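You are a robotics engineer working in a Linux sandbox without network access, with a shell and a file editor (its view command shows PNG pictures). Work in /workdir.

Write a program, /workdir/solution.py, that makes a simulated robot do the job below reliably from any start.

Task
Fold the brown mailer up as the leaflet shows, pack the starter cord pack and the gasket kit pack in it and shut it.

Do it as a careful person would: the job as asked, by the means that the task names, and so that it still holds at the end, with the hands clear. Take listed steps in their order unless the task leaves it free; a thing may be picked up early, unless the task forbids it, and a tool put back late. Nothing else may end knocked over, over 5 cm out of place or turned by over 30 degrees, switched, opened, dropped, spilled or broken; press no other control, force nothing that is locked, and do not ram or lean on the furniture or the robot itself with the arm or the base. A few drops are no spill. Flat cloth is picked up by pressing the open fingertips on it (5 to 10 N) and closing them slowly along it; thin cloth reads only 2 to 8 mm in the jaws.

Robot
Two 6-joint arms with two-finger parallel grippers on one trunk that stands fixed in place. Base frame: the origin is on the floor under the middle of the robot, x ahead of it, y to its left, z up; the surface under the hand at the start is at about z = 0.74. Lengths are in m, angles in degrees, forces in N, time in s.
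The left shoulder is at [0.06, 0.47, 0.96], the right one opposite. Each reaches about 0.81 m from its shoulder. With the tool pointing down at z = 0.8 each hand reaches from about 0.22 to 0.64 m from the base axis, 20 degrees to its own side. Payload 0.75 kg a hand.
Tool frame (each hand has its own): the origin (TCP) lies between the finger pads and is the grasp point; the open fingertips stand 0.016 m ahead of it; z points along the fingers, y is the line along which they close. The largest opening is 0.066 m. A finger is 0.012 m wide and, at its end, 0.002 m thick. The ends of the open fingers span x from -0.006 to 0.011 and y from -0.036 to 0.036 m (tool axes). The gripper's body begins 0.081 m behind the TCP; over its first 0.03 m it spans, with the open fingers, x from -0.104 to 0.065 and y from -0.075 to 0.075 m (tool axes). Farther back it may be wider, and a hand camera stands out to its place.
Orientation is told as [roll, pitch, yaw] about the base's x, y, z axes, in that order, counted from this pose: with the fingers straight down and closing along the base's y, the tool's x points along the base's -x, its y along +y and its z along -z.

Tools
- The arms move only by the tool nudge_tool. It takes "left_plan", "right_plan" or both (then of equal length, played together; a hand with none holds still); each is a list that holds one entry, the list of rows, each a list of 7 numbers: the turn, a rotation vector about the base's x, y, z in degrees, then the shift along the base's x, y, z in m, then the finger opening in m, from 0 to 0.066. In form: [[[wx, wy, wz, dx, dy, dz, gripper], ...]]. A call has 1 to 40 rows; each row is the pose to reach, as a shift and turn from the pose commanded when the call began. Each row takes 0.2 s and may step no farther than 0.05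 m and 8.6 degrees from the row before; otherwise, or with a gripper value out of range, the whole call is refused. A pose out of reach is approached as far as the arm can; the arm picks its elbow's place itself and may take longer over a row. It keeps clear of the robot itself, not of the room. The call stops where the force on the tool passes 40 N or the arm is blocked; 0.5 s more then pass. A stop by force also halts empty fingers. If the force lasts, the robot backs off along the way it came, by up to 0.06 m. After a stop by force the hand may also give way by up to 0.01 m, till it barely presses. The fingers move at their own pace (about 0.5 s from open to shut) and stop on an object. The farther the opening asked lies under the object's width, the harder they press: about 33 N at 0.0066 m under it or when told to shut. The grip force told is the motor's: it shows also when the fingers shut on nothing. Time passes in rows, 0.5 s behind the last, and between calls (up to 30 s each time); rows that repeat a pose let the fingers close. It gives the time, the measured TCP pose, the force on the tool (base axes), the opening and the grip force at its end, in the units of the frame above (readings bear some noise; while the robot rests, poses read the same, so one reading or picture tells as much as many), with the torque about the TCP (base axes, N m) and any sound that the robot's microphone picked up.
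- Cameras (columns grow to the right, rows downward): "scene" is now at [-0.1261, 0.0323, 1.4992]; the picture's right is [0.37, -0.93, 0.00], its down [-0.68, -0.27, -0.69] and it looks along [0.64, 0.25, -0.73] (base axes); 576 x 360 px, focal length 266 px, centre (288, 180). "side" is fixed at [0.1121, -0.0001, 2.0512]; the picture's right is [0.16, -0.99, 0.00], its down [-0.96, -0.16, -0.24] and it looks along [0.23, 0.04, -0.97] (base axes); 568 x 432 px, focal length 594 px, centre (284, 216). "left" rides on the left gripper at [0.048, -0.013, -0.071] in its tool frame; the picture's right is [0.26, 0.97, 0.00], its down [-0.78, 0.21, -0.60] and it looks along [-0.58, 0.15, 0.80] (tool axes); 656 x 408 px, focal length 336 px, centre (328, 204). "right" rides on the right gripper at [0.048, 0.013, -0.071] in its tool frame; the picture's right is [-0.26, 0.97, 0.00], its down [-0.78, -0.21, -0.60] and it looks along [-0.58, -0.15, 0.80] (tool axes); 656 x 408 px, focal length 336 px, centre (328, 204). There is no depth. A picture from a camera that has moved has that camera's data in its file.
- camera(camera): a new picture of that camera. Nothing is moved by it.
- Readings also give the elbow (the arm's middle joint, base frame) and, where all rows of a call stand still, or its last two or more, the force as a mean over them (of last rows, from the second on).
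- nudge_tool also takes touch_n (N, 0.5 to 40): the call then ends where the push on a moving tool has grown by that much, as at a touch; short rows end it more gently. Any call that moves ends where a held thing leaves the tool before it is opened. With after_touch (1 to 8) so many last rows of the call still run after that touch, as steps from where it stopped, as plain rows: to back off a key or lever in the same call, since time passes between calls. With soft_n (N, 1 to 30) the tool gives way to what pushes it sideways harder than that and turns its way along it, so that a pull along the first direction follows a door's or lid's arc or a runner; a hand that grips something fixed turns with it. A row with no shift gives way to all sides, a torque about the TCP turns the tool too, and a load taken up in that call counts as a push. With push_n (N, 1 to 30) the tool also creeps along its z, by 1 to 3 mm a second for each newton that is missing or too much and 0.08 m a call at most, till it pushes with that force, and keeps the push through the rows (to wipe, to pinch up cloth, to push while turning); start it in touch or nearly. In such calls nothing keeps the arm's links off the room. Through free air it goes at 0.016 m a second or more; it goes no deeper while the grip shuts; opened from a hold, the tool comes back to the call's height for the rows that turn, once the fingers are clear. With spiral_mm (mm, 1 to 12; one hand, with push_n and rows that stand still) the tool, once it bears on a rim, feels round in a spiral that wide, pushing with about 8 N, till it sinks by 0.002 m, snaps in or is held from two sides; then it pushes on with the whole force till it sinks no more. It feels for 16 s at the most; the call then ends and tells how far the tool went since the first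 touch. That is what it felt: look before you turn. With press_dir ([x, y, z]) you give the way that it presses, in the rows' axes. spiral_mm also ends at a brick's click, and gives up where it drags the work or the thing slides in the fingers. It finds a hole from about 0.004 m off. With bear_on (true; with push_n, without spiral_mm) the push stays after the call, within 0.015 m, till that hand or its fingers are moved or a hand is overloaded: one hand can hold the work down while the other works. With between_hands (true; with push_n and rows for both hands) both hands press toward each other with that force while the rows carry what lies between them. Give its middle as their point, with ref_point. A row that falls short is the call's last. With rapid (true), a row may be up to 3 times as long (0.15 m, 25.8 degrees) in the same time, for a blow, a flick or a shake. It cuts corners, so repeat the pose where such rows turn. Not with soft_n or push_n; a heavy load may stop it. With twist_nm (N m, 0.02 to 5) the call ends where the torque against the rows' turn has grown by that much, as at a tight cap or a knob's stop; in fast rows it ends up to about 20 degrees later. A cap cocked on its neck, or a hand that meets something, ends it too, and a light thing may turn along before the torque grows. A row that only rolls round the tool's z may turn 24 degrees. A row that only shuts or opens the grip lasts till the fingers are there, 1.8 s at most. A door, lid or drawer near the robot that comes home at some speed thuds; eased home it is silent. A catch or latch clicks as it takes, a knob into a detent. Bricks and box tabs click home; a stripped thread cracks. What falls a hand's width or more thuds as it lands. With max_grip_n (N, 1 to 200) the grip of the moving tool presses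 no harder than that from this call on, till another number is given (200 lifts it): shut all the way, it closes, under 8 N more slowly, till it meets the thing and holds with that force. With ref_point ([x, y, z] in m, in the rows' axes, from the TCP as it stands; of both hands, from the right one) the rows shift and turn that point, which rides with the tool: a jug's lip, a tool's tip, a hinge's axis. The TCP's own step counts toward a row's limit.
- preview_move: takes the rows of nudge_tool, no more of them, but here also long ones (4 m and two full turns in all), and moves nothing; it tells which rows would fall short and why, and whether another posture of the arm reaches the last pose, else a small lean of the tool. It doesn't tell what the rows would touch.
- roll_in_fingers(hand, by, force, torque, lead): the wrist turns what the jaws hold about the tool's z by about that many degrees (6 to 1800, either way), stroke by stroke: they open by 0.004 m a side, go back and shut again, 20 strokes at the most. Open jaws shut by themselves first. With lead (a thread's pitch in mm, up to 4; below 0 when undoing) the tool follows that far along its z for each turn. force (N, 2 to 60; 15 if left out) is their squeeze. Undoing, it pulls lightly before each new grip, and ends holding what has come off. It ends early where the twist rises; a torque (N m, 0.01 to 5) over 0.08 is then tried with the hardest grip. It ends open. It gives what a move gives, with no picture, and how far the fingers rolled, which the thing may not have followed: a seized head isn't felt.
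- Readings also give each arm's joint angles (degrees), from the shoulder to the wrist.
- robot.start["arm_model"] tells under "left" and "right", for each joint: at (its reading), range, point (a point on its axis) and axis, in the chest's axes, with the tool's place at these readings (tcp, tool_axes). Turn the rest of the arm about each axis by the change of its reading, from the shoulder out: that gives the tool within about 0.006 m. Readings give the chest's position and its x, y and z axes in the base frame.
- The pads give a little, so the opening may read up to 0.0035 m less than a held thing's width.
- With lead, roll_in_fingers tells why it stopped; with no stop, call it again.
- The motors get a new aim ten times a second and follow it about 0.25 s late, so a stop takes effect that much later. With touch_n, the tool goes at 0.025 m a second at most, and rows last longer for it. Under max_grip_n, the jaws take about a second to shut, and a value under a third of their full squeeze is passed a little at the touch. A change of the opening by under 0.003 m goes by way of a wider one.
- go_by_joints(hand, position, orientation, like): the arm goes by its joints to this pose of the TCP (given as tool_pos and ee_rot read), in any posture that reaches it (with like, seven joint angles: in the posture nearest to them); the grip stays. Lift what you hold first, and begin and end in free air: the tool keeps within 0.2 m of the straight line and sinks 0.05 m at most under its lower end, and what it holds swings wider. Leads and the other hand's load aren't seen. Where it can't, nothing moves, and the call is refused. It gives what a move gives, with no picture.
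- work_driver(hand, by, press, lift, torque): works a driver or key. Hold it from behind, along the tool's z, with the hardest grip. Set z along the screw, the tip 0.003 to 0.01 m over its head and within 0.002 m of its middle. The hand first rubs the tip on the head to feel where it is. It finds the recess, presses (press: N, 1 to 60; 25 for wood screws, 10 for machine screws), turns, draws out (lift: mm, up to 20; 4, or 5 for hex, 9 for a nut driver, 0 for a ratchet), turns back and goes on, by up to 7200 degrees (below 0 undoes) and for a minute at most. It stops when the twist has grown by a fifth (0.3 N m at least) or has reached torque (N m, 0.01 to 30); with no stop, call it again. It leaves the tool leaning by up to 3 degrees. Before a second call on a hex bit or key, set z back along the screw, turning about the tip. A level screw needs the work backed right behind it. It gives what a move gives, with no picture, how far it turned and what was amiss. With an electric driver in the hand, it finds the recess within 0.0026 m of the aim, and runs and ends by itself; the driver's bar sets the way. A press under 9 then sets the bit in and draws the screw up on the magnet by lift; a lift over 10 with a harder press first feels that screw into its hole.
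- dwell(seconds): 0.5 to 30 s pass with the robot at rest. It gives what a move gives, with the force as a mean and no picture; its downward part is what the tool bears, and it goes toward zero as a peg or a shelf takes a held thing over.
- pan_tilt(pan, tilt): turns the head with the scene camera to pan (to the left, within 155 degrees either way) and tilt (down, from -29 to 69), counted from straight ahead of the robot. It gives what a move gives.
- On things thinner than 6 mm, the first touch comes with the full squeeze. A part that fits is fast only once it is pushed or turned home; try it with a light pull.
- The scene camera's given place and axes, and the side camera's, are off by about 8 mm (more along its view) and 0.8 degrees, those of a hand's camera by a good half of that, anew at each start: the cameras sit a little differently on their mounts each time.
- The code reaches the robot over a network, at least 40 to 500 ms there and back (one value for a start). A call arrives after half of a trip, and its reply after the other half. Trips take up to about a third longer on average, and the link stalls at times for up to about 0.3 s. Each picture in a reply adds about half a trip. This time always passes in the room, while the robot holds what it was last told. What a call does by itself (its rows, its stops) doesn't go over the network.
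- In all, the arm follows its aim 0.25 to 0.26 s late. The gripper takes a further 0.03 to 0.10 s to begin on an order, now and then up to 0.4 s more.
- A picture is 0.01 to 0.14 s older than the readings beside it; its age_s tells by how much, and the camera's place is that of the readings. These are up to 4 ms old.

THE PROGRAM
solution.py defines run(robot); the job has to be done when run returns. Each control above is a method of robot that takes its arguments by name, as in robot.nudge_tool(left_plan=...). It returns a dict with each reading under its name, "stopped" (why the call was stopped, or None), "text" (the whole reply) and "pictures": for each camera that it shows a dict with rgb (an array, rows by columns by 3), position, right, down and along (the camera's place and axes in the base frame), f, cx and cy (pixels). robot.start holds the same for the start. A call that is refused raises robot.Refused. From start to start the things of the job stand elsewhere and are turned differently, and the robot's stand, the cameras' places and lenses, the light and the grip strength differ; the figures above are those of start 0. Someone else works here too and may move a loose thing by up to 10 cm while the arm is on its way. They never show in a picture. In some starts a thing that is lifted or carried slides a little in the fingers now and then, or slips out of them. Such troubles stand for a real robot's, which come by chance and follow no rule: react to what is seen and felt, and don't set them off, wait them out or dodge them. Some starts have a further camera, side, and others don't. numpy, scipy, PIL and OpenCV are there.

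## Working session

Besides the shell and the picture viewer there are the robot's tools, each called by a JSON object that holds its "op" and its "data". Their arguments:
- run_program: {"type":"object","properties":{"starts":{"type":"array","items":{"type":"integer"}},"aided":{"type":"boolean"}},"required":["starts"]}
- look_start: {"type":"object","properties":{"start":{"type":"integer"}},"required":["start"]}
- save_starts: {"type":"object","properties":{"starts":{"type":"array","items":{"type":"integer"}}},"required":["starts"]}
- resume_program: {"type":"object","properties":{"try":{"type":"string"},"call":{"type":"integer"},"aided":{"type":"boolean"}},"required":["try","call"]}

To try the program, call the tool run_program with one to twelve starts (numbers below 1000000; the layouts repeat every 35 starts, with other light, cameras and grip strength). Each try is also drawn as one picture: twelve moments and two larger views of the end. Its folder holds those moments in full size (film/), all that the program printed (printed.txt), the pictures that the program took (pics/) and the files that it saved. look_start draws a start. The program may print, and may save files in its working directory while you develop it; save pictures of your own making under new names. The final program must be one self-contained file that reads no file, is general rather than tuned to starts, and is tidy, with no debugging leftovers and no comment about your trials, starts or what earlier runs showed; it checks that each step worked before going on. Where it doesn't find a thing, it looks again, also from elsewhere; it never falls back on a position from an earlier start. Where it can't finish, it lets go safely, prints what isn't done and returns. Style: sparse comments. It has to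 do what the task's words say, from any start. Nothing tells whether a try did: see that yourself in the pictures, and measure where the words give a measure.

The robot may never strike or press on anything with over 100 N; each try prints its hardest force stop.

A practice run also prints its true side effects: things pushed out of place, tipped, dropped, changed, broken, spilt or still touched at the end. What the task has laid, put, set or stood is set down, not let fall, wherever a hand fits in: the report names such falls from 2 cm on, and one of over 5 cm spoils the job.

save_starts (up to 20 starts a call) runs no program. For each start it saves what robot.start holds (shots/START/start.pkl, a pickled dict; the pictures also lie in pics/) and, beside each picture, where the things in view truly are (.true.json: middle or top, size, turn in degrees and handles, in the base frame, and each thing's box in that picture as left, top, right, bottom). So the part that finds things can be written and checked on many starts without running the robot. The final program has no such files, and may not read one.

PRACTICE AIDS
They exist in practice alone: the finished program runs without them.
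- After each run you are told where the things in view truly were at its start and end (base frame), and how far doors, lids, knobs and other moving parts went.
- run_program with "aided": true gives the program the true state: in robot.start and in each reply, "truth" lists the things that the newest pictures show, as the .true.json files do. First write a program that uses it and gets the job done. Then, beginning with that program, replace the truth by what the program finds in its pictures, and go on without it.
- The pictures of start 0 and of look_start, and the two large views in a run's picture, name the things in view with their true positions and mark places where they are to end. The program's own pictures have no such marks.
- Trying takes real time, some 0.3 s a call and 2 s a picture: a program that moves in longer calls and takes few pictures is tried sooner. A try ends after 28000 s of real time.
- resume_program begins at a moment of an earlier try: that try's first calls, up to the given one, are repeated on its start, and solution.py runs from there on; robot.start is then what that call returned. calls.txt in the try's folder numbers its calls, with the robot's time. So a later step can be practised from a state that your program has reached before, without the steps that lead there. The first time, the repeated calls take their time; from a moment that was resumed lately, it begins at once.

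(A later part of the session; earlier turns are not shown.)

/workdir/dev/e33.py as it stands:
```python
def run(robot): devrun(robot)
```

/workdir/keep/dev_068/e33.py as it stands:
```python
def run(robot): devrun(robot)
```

```bash
cd /workdir; mkdir -p keep/dev_071; cp dev/{kin,model,see,track,arm,plan,job,main,dev,final,mock}.py dev/e33.py keep/dev_071/; cd dev; cat kin.py model.py arm.py
```

```text
import numpy as np
from scipy.spatial.transform import Rotation as Rot

DOWN = np.diag([-1.0, 1.0, -1.0])
SIGN = {"left": 1.0, "right": -1.0}
UPPER, FORE, HAND = np.hypot(0.3, 0.06), 0.3, 0.2
KINK = np.degrees(np.arctan2(0.06, 0.3))


def unit(v):
    v = np.asarray(v, float)
    return v / np.linalg.norm(v)


def rot(axis, deg):
    axis = np.eye(3)["xyz".index(axis)] if isinstance(axis, str) else unit(axis)
    return Rot.from_rotvec(axis * np.radians(deg)).as_matrix()


def from_rpy(rpy):
    return Rot.from_euler("xyz", rpy, degrees=True).as_matrix() @ DOWN


def to_rpy(R):
    return Rot.from_matrix(R @ DOWN).as_euler("xyz", degrees=True)


def pose(p, R):
    T = np.eye(4)
    T[:3, :3], T[:3, 3] = R, p
    return T


def shoulder(hand):
    return np.array([0.06, 0.47 * SIGN[hand], 0.96])


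def fk(hand, q):
    s = -SIGN[hand]
    R1 = rot("z", s * q[0])
    R2 = R1 @ rot("y", q[1])
    e = shoulder(hand) + R2 @ [0.06, 0, 0.3]
    R3 = R2 @ rot("y", q[2])
    w = e + R3 @ [0, 0, FORE]
    R6 = R3 @ rot("z", s * q[3]) @ rot("y", q[4]) @ rot("z", s * q[5])
    return pose(w + R6 @ [0, 0, HAND], R6), e, w


def ik(hand, T, flip=False):
    s = -SIGN[hand]
    d = T[:3, 3] - HAND * T[:3, 2] - shoulder(hand)
    r, L = np.hypot(d[0], d[1]), np.linalg.norm(d)
    if L >= UPPER + FORE:
        return None
    q1 = s * np.degrees(np.arctan2(d[1], d[0]))
    a = np.degrees(np.arccos((UPPER**2 + L**2 - FORE**2) / (2 * UPPER * L)))
    b = np.degrees(np.arccos((L**2 - UPPER**2 - FORE**2) / (2 * UPPER * FORE)))
    q2 = np.degrees(np.arctan2(r, d[2])) - a - KINK
    q3 = b + KINK
    W = (rot("z", s * q1) @ rot("y", q2 + q3)).T @ T[:3, :3]
    u, v, w = Rot.from_matrix(W).as_euler("ZYZ", degrees=True)
    if flip:
        u, v, w = u - 180 * np.sign(u), -v, w - 180 * np.sign(w)
    return np.array([q1, q2, q3, s * u, v, s * w])


def jacobian(hand, q):
    s = -SIGN[hand]
    T, e, w = fk(hand, q)
    R1 = rot("z", s * q[0])
    R3 = R1 @ rot("y", q[1] + q[2])
    axes = [np.array([0, 0, s]), R1[:, 1], R1[:, 1], s * R3[:, 2], (R3 @ rot("z", s * q[3]))[:, 1], s * T[:3, 2]]
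    at = [shoulder(hand)] * 2 + [e, w, w, w]
    return np.array([[*np.cross(a, T[:3, 3] - p), *a] for a, p in zip(axes, at)]).T
import copy
import cv2

THICK = 0.003


def _mirror(pts):
    return [(x, -y) for x, y in pts[::-1]]


def _panels():
    # name: parent, a point on the crease, its axis, outline in the flat blank (mm)
    notch = [(-119.5 + 10 * np.cos(a), 10 * np.sin(a)) for a in np.radians([90, 54, 18, -18, -54, -90])]
    corner = [(263.5 + 22 * np.sin(a), 55 + 22 * np.cos(a)) for a in np.radians([0, 22.5, 45, 67.5, 90])]
    P = {
        "base": (None, None, None, [(-56.5, -93.2), (56.5, -93.2), (56.5, 93.2), (-56.5, 93.2)]),
        "front": ("base", (-56.5, 0), (0, 1, 0), [(-56.5, -90), (-56.5, 90), (-119.5, 90)] + notch + [(-119.5, -90)]),
        "back": ("base", (56.5, 0), (0, -1, 0), [(56.5, -90), (119.6, -90), (119.6, 90), (56.5, 90)]),
        "lid": ("back", (119.6, 0), (0, -1, 0), [(119.6, -82), (229.3, -82), (229.3, 82), (119.6, 82)]),
        "tuck": ("lid", (229.3, 0), (0, -1, 0), [(229.3, -77)] + _mirror(corner)[::-1] + corner[::-1] + [(229.3, 77)]),
    }
    ear = [(59.5, 90), (117.3, 90), (115.5, 116), (101, 141.5), (62.8, 141.5), (59.5, 138)]
    sides = {
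        "fear": ("front", 90, [(-x, y) for x, y in ear[::-1]]),
        "bear": ("back", 90, ear),
        "outer": ("base", 93.2, [(-57.5, 93.2), (57.5, 93.2), (57.5, 156.3), (-57.5, 156.3)]),
        "top": ("outer", 156.3, [(-53.4, 156.3), (53.4, 156.3), (53.4, 163.2), (-53.4, 163.2)]),
        "inner": ("top", 163.2, [(-53.4, 163.2), (53.4, 163.2), (50.5, 223.4), (-50.5, 223.4)]),
        "wing": ("lid", 82, [(121.5, 82), (221.5, 82), (203, 135), (168, 135), (152, 125.7), (136, 112), (125, 96)]),
    }
    for name, (parent, y, pts) in sides.items():
        for side, s in (("L", 1), ("R", -1)):
            P[name + side] = (parent + side if parent in sides else parent, (0, s * y), (s, 0, 0), pts if s > 0 else _mirror(pts))
    out = {}
    for k, (parent, at, axis, pts) in P.items():
        pts = np.array(pts, float) / 1000
        if np.sum(pts[:, 0] * np.roll(pts[:, 1], -1) - pts[:, 1] * np.roll(pts[:, 0], -1)) < 0:
            pts = pts[::-1]
        out[k] = (parent, at and np.array([*at, 0.0]) / 1000, axis, np.column_stack([pts, np.zeros(len(pts))]))
    return out


PANELS = _panels()


def fold(angles):
    T = {"base": np.eye(4)}
    for k, (parent, at, axis, _) in PANELS.items():
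        if parent:
            R = rot(axis, angles.get(k, 0.0))
            T[k] = T[parent] @ pose(at - R @ at, R)
    return T


def apply(T, X):
    return np.asarray(X) @ T[:3, :3].T + T[:3, 3]


def inv(T):
    return pose(-T[:3, :3].T @ T[:3, 3], T[:3, :3].T)


def twist(v):
    return pose(v[3:6], Rot.from_rotvec(v[:3]).as_matrix())
HANDS = ("left", "right")
OPEN = 0.066
STICK = np.array([0.15, 1.02, 0.48, 0.17, 0.24, 0.21])
SPRING = np.array([130, 265, 227, 35, 37, 10.4])
LIMITS = np.array([(-170, 170), (-100, 68), (20, 175), (-170, 170), (-104, 122), (-172, 172)])


class Failed(Exception):
    pass


def between(A, B, t):
    turn = Rot.from_matrix(B[:3, :3] @ A[:3, :3].T).as_rotvec()
    return pose(A[:3, 3] + t * (B[:3, 3] - A[:3, 3]), Rot.from_rotvec(t * turn).as_matrix() @ A[:3, :3])


def apart(A, B):
    return np.linalg.norm(B[:3, 3] - A[:3, 3]), np.degrees(Rot.from_matrix(B[:3, :3] @ A[:3, :3].T).magnitude())


def shift(T, d):
    return pose(T[:3, 3] + d, T[:3, :3])


def tool(z, y):
    z = unit(z)
    y = unit(np.asarray(y, float) - np.dot(y, z) * z)
    return np.column_stack([np.cross(y, z), y, z])


def sag(q):
    """Degrees by which gravity bends the shoulder and the elbow beyond their command."""
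    up, fore = np.sin(np.radians([q[1] + KINK, q[1] + q[2]]))
    return np.array([0, 0.38 + 0.95 * up + 0.35 * fore, 0.33 * fore, -0.15, 0, 0])


class Arm:
    """One arm: its calibration, and the command that the robot holds for it."""

    def __init__(self, name):
        self.name, self.sign = name, SIGN[name]
        self.errors = np.zeros(12)
        self.mount = MOUNT[name]
        self.grip, self.gap, self.flip = OPEN, OPEN, False
        self.cmd = self.aim = self.q = None
        self.unsure = False

    def stand(self, errors=None):
        e, c = self.errors if errors is None else errors, shoulder(self.name)
        R = Rot.from_rotvec(e[6:9]).as_matrix()
        return pose(c - R @ c + e[9:12], R)

    def true(self, q, errors=None):
        e = self.errors if errors is None else errors
        return self.stand(e) @ fk(self.name, q + e[:6])[0]

    def joints_for(self, T, flip=None):
        q = ik(self.name, inv(self.stand()) @ T, self.flip if flip is None else flip)
        if q is None:
            raise Failed(f"the {self.name} hand can't reach {np.round(T[:3, 3], 2)}")
        return q - self.errors[:6]

    def reaches(self, T, flip=None):
        try:
            q = self.joints_for(T, flip)
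        except Failed:
            return False
        return bool(np.all((q > LIMITS[:, 0]) & (q < LIMITS[:, 1])))

    def pressing(self, T, force):
        """The aim with which the tool, held up at T, pushes with this force."""
        q = self.joints_for(T)
        return self.true(q + np.degrees(jacobian(self.name, q)[:3].T @ force / SPRING))

    @property
    def at(self):
        return self.true(self.q)


class Rig:
    """The robot, moved and seen in true poses."""

    def __init__(self, robot):
        self.robot, self.arms = robot, {h: Arm(h) for h in HANDS}
        self.clicks, self.white, self.scene = 0, {}, None
        self.note(robot.start)
        for h, a in self.arms.items():
            a.cmd, a.aim = self.told(h), a.at

    def told(self, h):
        return pose(self.r[h + "_tool_pos"], from_rpy(self.r[h + "_ee_rot"]))

    def note(self, reply):
        self.r = reply
        self.clicks += reply["text"].partition("heard:")[2].count("click")
        for h, a in self.arms.items():
            read = np.delete(reply[h + "_joint angles"], 2)
            a.flip, a.gap = bool(read[4] < 0), reply[h + "_finger_gap"]
            q = ik(h, self.told(h), a.flip)
            a.q = q if q is not None and np.abs(q - read).max() < 0.7 else read
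        return reply

    def look(self, *cameras):
        self.wait(0.5)
        views = [View(self.robot.camera(camera=c)["pictures"][c], self.white.get(c)) for c in cameras]
        for camera, view in zip(cameras, views):
            self.white[camera], view.camera = view.white, camera
            view.postures = {h: (a.q, a.gap) for h, a in self.arms.items()}
        return [self.locate(view) for view in views]

    def locate(self, view):
        """Gives the view its camera's pose, and blanks out the robot in it."""
        if view.camera in HANDS:
            view.pose = self.arms[view.camera].true(view.postures[view.camera][0]) @ self.arms[view.camera].mount
        elif self.scene is not None:
            view.pose = self.scene
        view.home, view.hidden[:] = view.pose, 0
        for h, (q, gap) in view.postures.items():
            for s in (1, -1):
                view.paint(view.hidden, apply(self.arms[h].true(q), (FINGER_HULL + [0, gap / 2, 0]) * [1, s, 1]))
            centres, radii = spheres(self.arms[h], q, gap, jaws=False)
            Y = apply(inv(view.pose), centres[0])
            for y, uv, r in zip(Y, view.project(Y), radii):
                if h != view.camera and y[2] > 2 * r and np.abs(uv).max() < 2000:
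                    cv2.circle(view.hidden, tuple(map(int, uv)), int(1.15 * view.f * r * np.linalg.norm(y) / y[2] ** 2), 1, -1)
        if view.camera not in HANDS:
            view.paint(view.hidden, np.array([(x, y, PLATE[1]) for x in (0.05, PLATE[0]) for y in (-0.7, 0.7)]))
        view.hidden = cv2.dilate(view.hidden, np.ones((7, 7) if view.camera in HANDS else (3, 3), np.uint8))
        return view

    def head(self, pan, tilt):
        self.note(self.robot.pan_tilt(pan=pan, tilt=tilt))
        self.scene = None

    def wait(self, seconds):
        self.note(self.robot.dwell(seconds=seconds))

    def command(self, h, C, flip=None):
        like = np.insert(ik(h, C, self.arms[h].flip if flip is None else flip), 2, 0.0)
        try:
            self.note(self.robot.go_by_joints(hand=h, position=C[:3, 3].tolist(), orientation=to_rpy(C[:3, :3]).tolist(), like=like.tolist()))
        except self.robot.Refused:
            return False
        self.arms[h].cmd, self.arms[h].unsure = C, False
        return True

    def jump(self, h, q, splits=2):
        """Goes to a posture by the joints, in halves where the whole way is refused."""
        if self.command(h, fk(h, q - sag(q))[0], q[4] < 0):
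            self.arms[h].aim = self.arms[h].true(q)
        elif splits:
            self.jump(h, (self.arms[h].q + q) / 2, splits - 1)
            self.jump(h, q, splits - 1)
        else:
            raise Failed(f"the {h} arm found no way")

    def commands(self, h, poses):
        """The poses to command so that the true tool follows the given ones in spite of friction and sag."""
        a, out = self.arms[h], []
        last, way = a.q, np.zeros(6)
        for T in poses:
            q = a.joints_for(T)
            way = np.clip(way + (q - last) / 0.06, -1, 1)
            last = q
            out.append(fk(h, q + way * STICK - sag(q))[0])
        return out

    def move(self, step=0.03, turn=7.0, hold=0, grip=None, by_joints=False, **options):
        """Takes the true tools through the poses given as left= and right=, with one opening for each or for all."""
        ways = {h: options.pop(h) for h in HANDS if h in options}
        ways = {h: [w] if isinstance(w, np.ndarray) else list(w) for h, w in ways.items()}
        for h in ways:
            if self.arms[h].unsure:
                self.command(h, self.arms[h].cmd)
        count = len(next(iter(ways.values())))
        poses, gaps = {h: [self.arms[h].aim] for h in ways}, {h: [self.arms[h].grip] for h in ways}
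        for k in range(count):
            ends = {h: (poses[h][-1], w[k]) for h, w in ways.items()}
            n = max(max(d / step, t / turn) for d, t in (apart(*e) for e in ends.values()))
            if by_joints:
                n = max(n, *(np.abs(self.arms[h].joints_for(A) - self.arms[h].joints_for(B)).max() / turn for h, (A, B) in ends.items()))
            n = max(1, int(np.ceil(n - 1e-6)))
            for h, (A, B) in ends.items():
                a, parts = self.arms[h], (np.arange(n) + 1) / n
                if by_joints:
                    qa, qb = a.joints_for(A), a.joints_for(B)
                    poses[h] += [a.true(qa + (qb - qa) * t) for t in parts]
                else:
                    poses[h] += [between(A, B, t) for t in parts]
                g = (grip or {}).get(h, a.grip)
                gaps[h] += [g] * n if np.isscalar(g) else list(gaps[h][-1] + (g[k] - gaps[h][-1]) * parts)
        for g in gaps.values():
            for i in range(1, len(g) - 1):
                if min(abs(g[i] - g[i - 1]), abs(g[-1] - g[i]) or 1) < 0.0033:
                    g[i] = g[i - 1]
        poses, gaps = ({h: p[1:] + p[-1:] * hold for h, p in d.items()} for d in (poses, gaps))
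        wanted = {h: [self.arms[h].cmd] + self.commands(h, p) for h, p in poses.items()}
        rows = []
        for i in range(len(next(iter(poses.values())))):
            n = int(max(max(d / 0.049, t / 8.4) for d, t in (apart(c[i], c[i + 1]) for c in wanted.values()))) + 1
            rows += [{h: (between(c[i], c[i + 1], (k + 1) / n), poses[h][i], gaps[h][i]) for h, c in wanted.items()} for k in range(n)]
        for i in range(0, len(rows), 40):
            if stopped := self.send(rows[i:i + 40], options):
                return stopped

    def send(self, rows, options):
        plans = {}
        for h in rows[0]:
            C = self.arms[h].cmd
            plans[h + "_plan"] = [[[*np.degrees(Rot.from_matrix(T[:3, :3] @ C[:3, :3].T).as_rotvec()).tolist(),
                                    *(T[:3, 3] - C[:3, 3]).tolist(), float(np.clip(g, 0, OPEN))] for T, _, g in (r[h] for r in rows)]]
        reply = self.note(self.robot.nudge_tool(**plans, **options))
        stopped = reply["stopped"] or next((line for line in reply["text"].splitlines() if "out of reach" in line), None)
        for h, a in self.arms.items():
            if h in rows[0]:
                a.cmd, a.aim, a.grip = (fk(h, a.q - sag(a.q))[0], a.at, rows[-1][h][2]) if stopped else rows[-1][h]
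        if stopped:
            for h, a in self.arms.items():
                a.unsure = not self.command(h, a.cmd)
        return stopped


def calibrate(arms, sights, blank):
    """Fits each arm's joint offsets and stand, and the blank's place, to sights of (hand, joints, M, information)."""
    spread = np.r_[3, 2, 3, 8, 3, 5, [0.006] * 3, [0.005] * 3]
    slack = np.diag([0.0012] * 3 + [0.0004] * 3) ** 2
    roots = [np.linalg.cholesky(np.linalg.inv(np.linalg.inv(info + 1e-3 * np.eye(6)) + slack)).T for _, _, _, info in sights]

    def misses(x):
        B = flat(*x[24:])
        return [L @ untwist(M @ inv(B) @ arms[h].true(q, x[12 * HANDS.index(h):][:12]) @ arms[h].mount) for (h, q, M, _), L in zip(sights, roots)]

    def cost(x):
        return np.concatenate([m / (1 + m @ m / 40) ** 0.25 for m in misses(x)] + [x[:24] / np.tile(spread, 2), (x[24:] - blank) / [0.05, 0.05, 10]])

    x = least_squares(cost, np.r_[arms["left"].errors, arms["right"].errors, blank], x_scale=np.r_[spread, spread, 0.01, 0.01, 2]).x
    for i, h in enumerate(HANDS):
        arms[h].errors = x[12 * i:12 * i + 12]
    return x[24:], np.array([np.linalg.norm(m) for m in misses(x)])
```

```bash
cd /workdir/dev; cat job.py | head -330
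```

```text
from contextlib import suppress
from functools import partial

NAME = {1: "left", -1: "right"}
SIDE = {1: "L", -1: "R"}
FLAP = {s: tuple(k + SIDE[s] for k in ("outer", "top", "inner")) for s in SIDE}
WALL = {1: "back", -1: "front"}
HOME = np.array([0.395, 0.0, 0.0])
# heading, tilt and roll of the hand, the camera's distance and the wrist's branch, for the calibration pictures
SIGHTS = [(-25, 20, -40, 0.26, 0), (0, 25, 80, 0.27, 0), (105, 30, 110, 0.3, 0), (55, 10, -30, 0.24, 0), (-5, 70, -130, 0.3, 0),
          (75, 50, -160, 0.3, 1), (-35, 55, -90, 0.26, 1), (-20, 70, -170, 0.3, 1)]
LOOKOUTS = REST + np.array([[0] * 6, [-18, 0, 0, 0, 0, 0], [0, -14, 4, 0, 12, 0]])
GRASP = pose([0, 0, 0], rot("y", 10) @ DOWN) @ pose([-0.003, 0, -0.0145], np.eye(3))
SPOT = {s: flat(0.0065 - 0.0015 * s, 0.031 * s, 180, size[2] / 2 + 0.002) for s, size in PACKS.items()}


def cos(a):
    return np.cos(np.radians(a))


def sin(a):
    return np.sin(np.radians(a))


def leaning(way, tilt, camera):
    """Fingers tilted along this way and closing in that plane, with the hand's camera to the given side."""
    d = unit([way[0], way[1], 0])
    R = tool(d * sin(tilt) - UP * cos(tilt), -d * cos(tilt) - UP * sin(tilt))
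    return R if R[:, 0] @ camera > 0 else R @ rot("z", 180)


def tip_at(p, R, gap=0.0, finger=0):
    return pose(np.asarray(p) - R @ [0.0033, finger * (gap / 2 + 0.001), 0.0156], R)


def back_off(T, d):
    return shift(T, -d * T[:3, 2])


def ear_of(e, s):
    return WALL[e][0] + "ear" + SIDE[s]


class Bench:
    """What is known of the mailer and the packs, and the hands' moves among them."""

    def __init__(self, rig):
        self.rig, self.arms = rig, {s: rig.arms[h] for s, h in NAME.items()}
        self.B, self.angles, self.views = None, dict.fromkeys(HINGES, 0.0), []
        self.packs, self.holding, self.carried, self.laid = {}, {}, None, set()

    def point(self, x, y, z):
        return apply(self.B, np.array([x, y, z - 1.5]) / 1000)

    def way(self, x, y):
        return self.B[:3, :3] @ unit([x, y, 0])

    def on(self, panel, x, y, z=0, **angles):
        return apply(self.B @ fold({**self.angles, **angles})[panel], np.array([x, y, z]) / 1000)

    def tip(self, s, finger=0):
        return apply(self.arms[s].at, [0.0033, finger * (self.arms[s].gap / 2 + 0.001), 0.0156])

    def near(self, goal, far, turn):
        off = place(self.B) - goal
        return np.hypot(*off[:2]) < far and abs(off[2]) < turn

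    def go(self, s, poses, grip=None, **options):
        if self.rig.move(**{NAME[s]: poses}, grip=None if grip is None else {NAME[s]: grip}, **options):
            raise Failed(f"the {NAME[s]} hand was stopped")

    def both(self, poses, grip=None, **options):
        if self.rig.move(**{h: poses(s) for s, h in NAME.items()}, grip=None if grip is None else dict.fromkeys(HANDS, grip), **options):
            raise Failed("the hands were stopped")

    def room(self, s, without):
        """The obstacles for a hand, without the given pack."""
        centres, radii = spheres(self.arms[-s], self.arms[-s].q, self.arms[-s].grip)
        packs = [[*apply(P, [x, 0, -0.015]), 0.034] for k, P in self.packs.items() if k != without for x in (-0.025, 0.025)]
        return Room({} if self.B is None else placed(self.B, self.angles), np.vstack([np.column_stack([centres[0], radii]), *packs]))

    def fly(self, s, T, grip=None, load=None, flip=False):
        """Takes a hand through free air to a pose or a posture."""
        arm, room = self.arms[s], self.room(s, self.carried)
        self.let_go(s)
        if T.ndim == 2 and not arm.reaches(T, flip):
            raise Failed(f"the {arm.name} hand can't reach {np.round(T[:3, 3], 2)}")
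        way = room.route(arm, arm.joints_for(T, flip) if T.ndim == 2 else T, max(arm.grip, grip or 0), load)
        if min(q[4] * np.sign(arm.q[4]) for q in way + [arm.q]) < 15:
            for q in way:
                self.rig.jump(arm.name, q)
            way = way[-1:]
        self.go(s, [arm.true(q) for q in way], grip, by_joints=True, step=0.045, turn=8)

    def observe(self, *creases, thorough=False):
        """Measures the mailer anew; the given creases may have gone anywhere."""
        scene, *views = self.rig.look("scene", *(h for s, h in NAME.items() if s not in self.holding))
        fit = follow(views + [scene] * (self.rig.scene is not None), self.B, self.angles, creases, thorough)
        if fit.share < 0.6:
            raise Failed("the mailer doesn't look as expected")
        self.B, self.angles, self.views = fit.B, fit.angles, fit.views
        if self.rig.scene is None and register(scene, placed(self.B, self.angles), 4) is not None:
            self.rig.scene = scene.pose
            self.views.append(self.rig.locate(scene))

    def spot(self, s, anywhere=False):
        """Measures a pack anew in the newest views; tells whether it was seen."""
        guess, far = (flat(0.42, 0.25 * s, 0, TABLE + 0.01), 0.32) if anywhere else (self.packs[s], 0.13)
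        P = find_pack(self.views, s, guess, placed(self.B, self.angles), far)
        if P is not None:
            self.packs[s] = P
        return P is not None

    def search(self, s):
        for posture in LOOKOUTS:
            self.rest(1, -1, posture=posture)
            self.observe()
            if s in self.packs and self.spot(s) or self.spot(s, anywhere=True):
                return
        raise Failed("a pack is nowhere in sight")

    def confirm(self):
        """Makes sure, just before a touch, that the mailer is still where it was."""
        before = place(self.B)
        self.observe()
        if not self.near(before, 0.008, 3):
            raise Failed("the mailer has been moved")

    def review(self, *creases, thorough=False):
        """Looks at the mailer with the free hands out of the way, then if need be with both, then from elsewhere."""
        for again, posture in enumerate((REST, *LOOKOUTS)):
            try:
                self.rest(*(s for s in NAME if again or s not in self.holding), posture=posture)
                return self.observe(*creases, thorough=thorough or again > 0)
            except Failed:
                continue
        raise Failed("the mailer can't be made out")

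    def let_go(self, s):
        if s in self.holding:
            T = self.holding.pop(s)
            self.go(s, [shift(T, 0.006 * UP), back_off(T, 0.09)], step=0.02)

    def rest(self, *sides, posture=REST):
        for s in sides:
            if np.abs(self.arms[s].q - posture).max() > 4 or self.arms[s].grip < OPEN:
                self.fly(s, posture)
                self.go(s, self.arms[s].aim, OPEN)

    def hold(self, s, p, R):
        """Pins the mailer to the table with the shut fingers."""
        T = tip_at(p, R)
        self.fly(s, shift(T, 0.04 * UP), 0)
        self.confirm()
        self.go(s, shift(T, 0.01 * UP), step=0.015)
        self.go(s, [T, self.arms[s].pressing(T, -14 * UP)], step=0.005, hold=1)
        self.holding[s] = T

    def eased(self, s, p, R):
        """R, rolled as far as the wrist needs with the hand's camera toward the lid."""
        roll = (self.arms[s].joints_for(tip_at(p, R))[5] - 90) % 360 - 270
        return R @ rot("z", -s * max(0, -163 - roll))

    def find_blank(self):
        """Finds the flat mailer roughly, if need be from elsewhere; gives the views."""
        guess = flat(0.36, 0.08, 0)
        for pan, posture in zip((0, 14, -14), LOOKOUTS):
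            self.rest(1, -1, posture=posture)
            self.rig.head(pan, 34)
            views = self.rig.look("scene", *HANDS)
            for chosen in (views[:1], views[1:]):
                move, score = seek(chosen, "card", placed(guess, {}), guess[:3, 3], 0.24, 66, 0.016)
                if score > 0.3:
                    self.B = move @ guess
                    return views
        raise Failed("no flat mailer in sight")

    def tour(self, s):
        """Views of the flat mailer from many postures of one arm."""
        arm, (x, y, z), views = self.arms[s], self.point(50, 0, 0), []
        for heading, tilt, roll, far, flip in SIGHTS:
            R = rot("z", s * (heading - 90)) @ rot("y", -tilt) @ DOWN @ rot("z", s * roll)
            T = pose([x, s * max(s * y + 0.04, -0.1), z] - R @ apply(arm.mount, far * unit([0, -0.25, 1])), R)
            if arm.reaches(T, flip):
                self.fly(s, T, flip=flip)
                views += self.rig.look(arm.name)
        self.rest(s)
        return views

    def calibrated(self, views):
        """Calibrates the arms and their cameras on views of the flat mailer; tells whether enough of them agree."""
        for arm in self.arms.values():
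            arm.mount = find_mount(arm.name, [v for v in views if v.camera == arm.name], arm.gap)
        for swing in (12, 0):
            fits = [(v, register(self.rig.locate(v), placed(self.B, {}), swing)) for v in views]
            sights = [(v.camera, v.postures[v.camera][0], inv(v.pose) @ self.B, info) for v, info in fits if info is not None]
            blank, misses = calibrate(self.rig.arms, sights, place(self.B))
            self.B = flat(*blank)
        for arm in self.arms.values():
            arm.aim = arm.at
        self.st(1, f"calibrated {len(sights)}/{len(views)} {np.round(np.sort(misses)[len(misses) // 2::4], 1)}")
        return all(sum(sight[0] == h and miss < 8 for sight, miss in zip(sights, misses)) >= 5 for h in HANDS)

    def survey(self):
        for _ in range(3):
            scene, *views = self.find_blank()
            first = follow([scene], self.B, self.angles).B
            views += self.tour(1) + self.tour(-1)
            moved, turned = apart(first, follow(self.rig.look("scene"), first, self.angles).B)
            self.st(1, f"moved {moved:.4f} {turned:.2f}")
            if moved < 0.005 and turned < 1.5 and self.calibrated(views):
                return
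        raise Failed("too few clear views of the mailer")


class Job(Bench):
    def lift(self, s, edge, d, length, camera, force):
        """Raises a flat flap: a fingertip pushes on its edge and carries it up by friction."""
        arm, R = self.arms[s], leaning(d, 8, camera)
        f = -np.sign(R[:, 1] @ d)

        def T(p, push=0, down=0):
            return arm.pressing(tip_at(p, R, OPEN, f), push * d - down * UP)

        edge = np.r_[edge[:2], TABLE + 0.0003]
        out = edge - 0.008 * d
        self.fly(s, T(out + 0.05 * UP), OPEN)
        self.go(s, T(out + 0.008 * UP), step=0.015)
        self.go(s, [T(out), T(out, 0, 3), T(edge, 3, 3.5), T(edge, force + 1, 4)], step=0.004)
        self.st(s, "pushed", f)
        p = self.tip(s, f)
        arc = [T(p + length * ((1 - cos(t)) * d + sin(t) * UP), force * cos(t) + 0.5 * sin(t), 5 * sin(t) - 0.5 * cos(t)) for t in range(0, 56, 4)]
        self.go(s, [T(p, force, 1)] + arc, step=0.004)
        self.st(s, "lifted", f)
        self.go(s, [shift(arm.at, 0.02 * UP - 0.015 * d), shift(arm.at, 0.03 * UP - 0.04 * d)], step=0.015)

    def drag(self, goal):
        """Slides the flat mailer to the goal under a fingertip of each hand."""
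        start = place(self.B)
        end = goal + [0, 0, 5 * np.clip((goal[2] - start[2]) / 20, -1, 1)]

        def touch(s, spot, f, z):
            R = rot("z", f[2] - (start[2] + goal[2]) / 2) @ leaning([0.5, -s], 18, [-1, 0, 0])
            return tip_at(apply(flat(*f), np.array([spot[0], spot[1] * s, z - 1.5]) / 1000), R)

        def margin(s, spot):
            poses = np.array([touch(s, spot, f, 0) for f in (start, end)])
            wrists = np.linalg.norm(poses[:, :3, 3] - HAND * poses[:, :3, 2] - shoulder(NAME[s]), axis=1)
            return min(poses[:, 0, 3].min() - 0.29, 0.54 - poses[:, 0, 3].max(), 0.58 - wrists.max(), wrists.min() - 0.25, 0)

        def T(s, f, z, force=0):
            return self.arms[s].pressing(touch(s, spots[s], f, z), -force * UP)

        choices = [(10, 85), (10, 135), (10, 200), (40, 135), (40, 205), (85, 85), (85, 125), (140, 75), (180, 110), (-30, 205)]
        spots = {s: max(choices, key=partial(margin, s)) for s in NAME}
        self.rest(1, -1)
        for s in NAME:
            self.fly(s, T(s, start, 50), 0)
        self.confirm()
        self.both(lambda s: T(s, start, 15))
        self.both(lambda s: [T(s, start, 3), T(s, start, 3, 5)], step=0.005)
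        self.both(lambda s: [T(s, start + (end - start) * t, 3, 5) for t in np.linspace(0, 1, 7)[1:]], step=0.01, turn=5)
        self.both(lambda s: [T(s, end, 3), T(s, end, 60)])
        self.B = flat(*goal)

    def wall(self, e, s, start, goal):
        """Raises the back (e = 1) or front wall by the ear on side s, while taking the mailer from the start to the goal."""
        wall, ear, arm = WALL[e], ear_of(e, s), self.arms[s]

        def handle(B, t, bend=None):
            R = tool([-e * sin(38), -s * cos(38), 0], [0, 0, e * s])
            bend = np.interp(t, [0, 30, 60, 90, 120, 150], [50, 38, 22, 0, -18, -27]) if bend is None else bend
            return B @ fold({wall: t, ear: bend})[ear] @ pose(np.array([96 * e, 129 * s, 0]) / 1000, R)

        def under(y, z):
            return tip_at(self.point(88 * e, y * s, z), H[:3, :3], OPEN, -e * s)

        def at(t):
            return flat(*(start + (goal - start) * np.clip((t - first - 20) / max(120 - first, 20), 0, 1)))

        first = self.angles[wall] if self.angles[wall] > 15 else 0
        if first:
            H = handle(self.B, first, max(self.angles[ear], np.interp(first, [15, 60], [35, -10])))
            self.fly(s, back_off(H, 0.06), 0.05)
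            self.confirm()
            self.go(s, H, step=0.015)
        else:
            if -s not in self.holding:
                self.hold(-s, self.point(30 * e, -35 * s, 3), leaning(self.way(0.2 + 0.1 * e, s), 20 + 5 * e, self.way(-1, 0)))
                self.observe()
            if self.angles[ear] < 14:
                self.lift(s, self.point(82 * e, 141.5 * s, 0), self.way(0, -s), 0.0515, self.way(-1, 0), 7)
                self.angles[ear] = 23
                self.observe(ear)
                if self.angles[ear] < 8:
                    raise Failed("the ear stayed flat")
            H = handle(self.B, 0)
            self.fly(s, under(170, 50), OPEN)
            self.go(s, [under(155, 7), under(132, 6), shift(H, e * s * H[:3, 1] * 0.031)], step=0.01)
        self.go(s, [H], [0], step=0.006, hold=3)
        self.st(s, "gripped")
        if arm.gap < 0.001:
            raise Failed("the fingers missed the ear")
        self.rest(-s)
        self.go(s, [handle(at(t), t) for t in [first, *np.arange(152, first, -8)[::-1]]], step=0.01, turn=6)
        self.st(s, wall)
        self.rig.wait(10)
        self.go(s, [handle(at(180), t) for t in np.linspace(152, 108, 6)[1:]], step=0.01, turn=6)
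        self.st(s, "return")
        H = handle(at(180), 108)
        self.go(s, H, 0.04, hold=2)
        self.go(s, back_off(H, 0.06))
        self.st(s, "off")
        self.B = at(180)
        self.angles.update({wall: 86, ear: 0, ear_of(e, -s): -9})

    def slide(self, s, goal):
        """Slides the mailer to the goal by its front wall."""
        grip = fold(self.angles)["front"] @ pose(np.array([-108, 35 * s, 0]) / 1000, tool([1, 0, 0], [0, 0, s]))
        self.rest(-s)
        self.fly(s, back_off(self.B @ grip, 0.05), 0.04)
        self.confirm()
        self.go(s, self.B @ grip, step=0.015)
        self.go(s, self.B @ grip, 0, hold=3)
        self.st(s, "gripped")
        self.B = flat(*goal)
        self.go(s, self.B @ grip, step=0.012, turn=5)
        self.go(s, self.B @ grip, 0.03, hold=2)
        self.go(s, back_off(self.B @ grip, 0.05))
        self.st(s, "slid")
```

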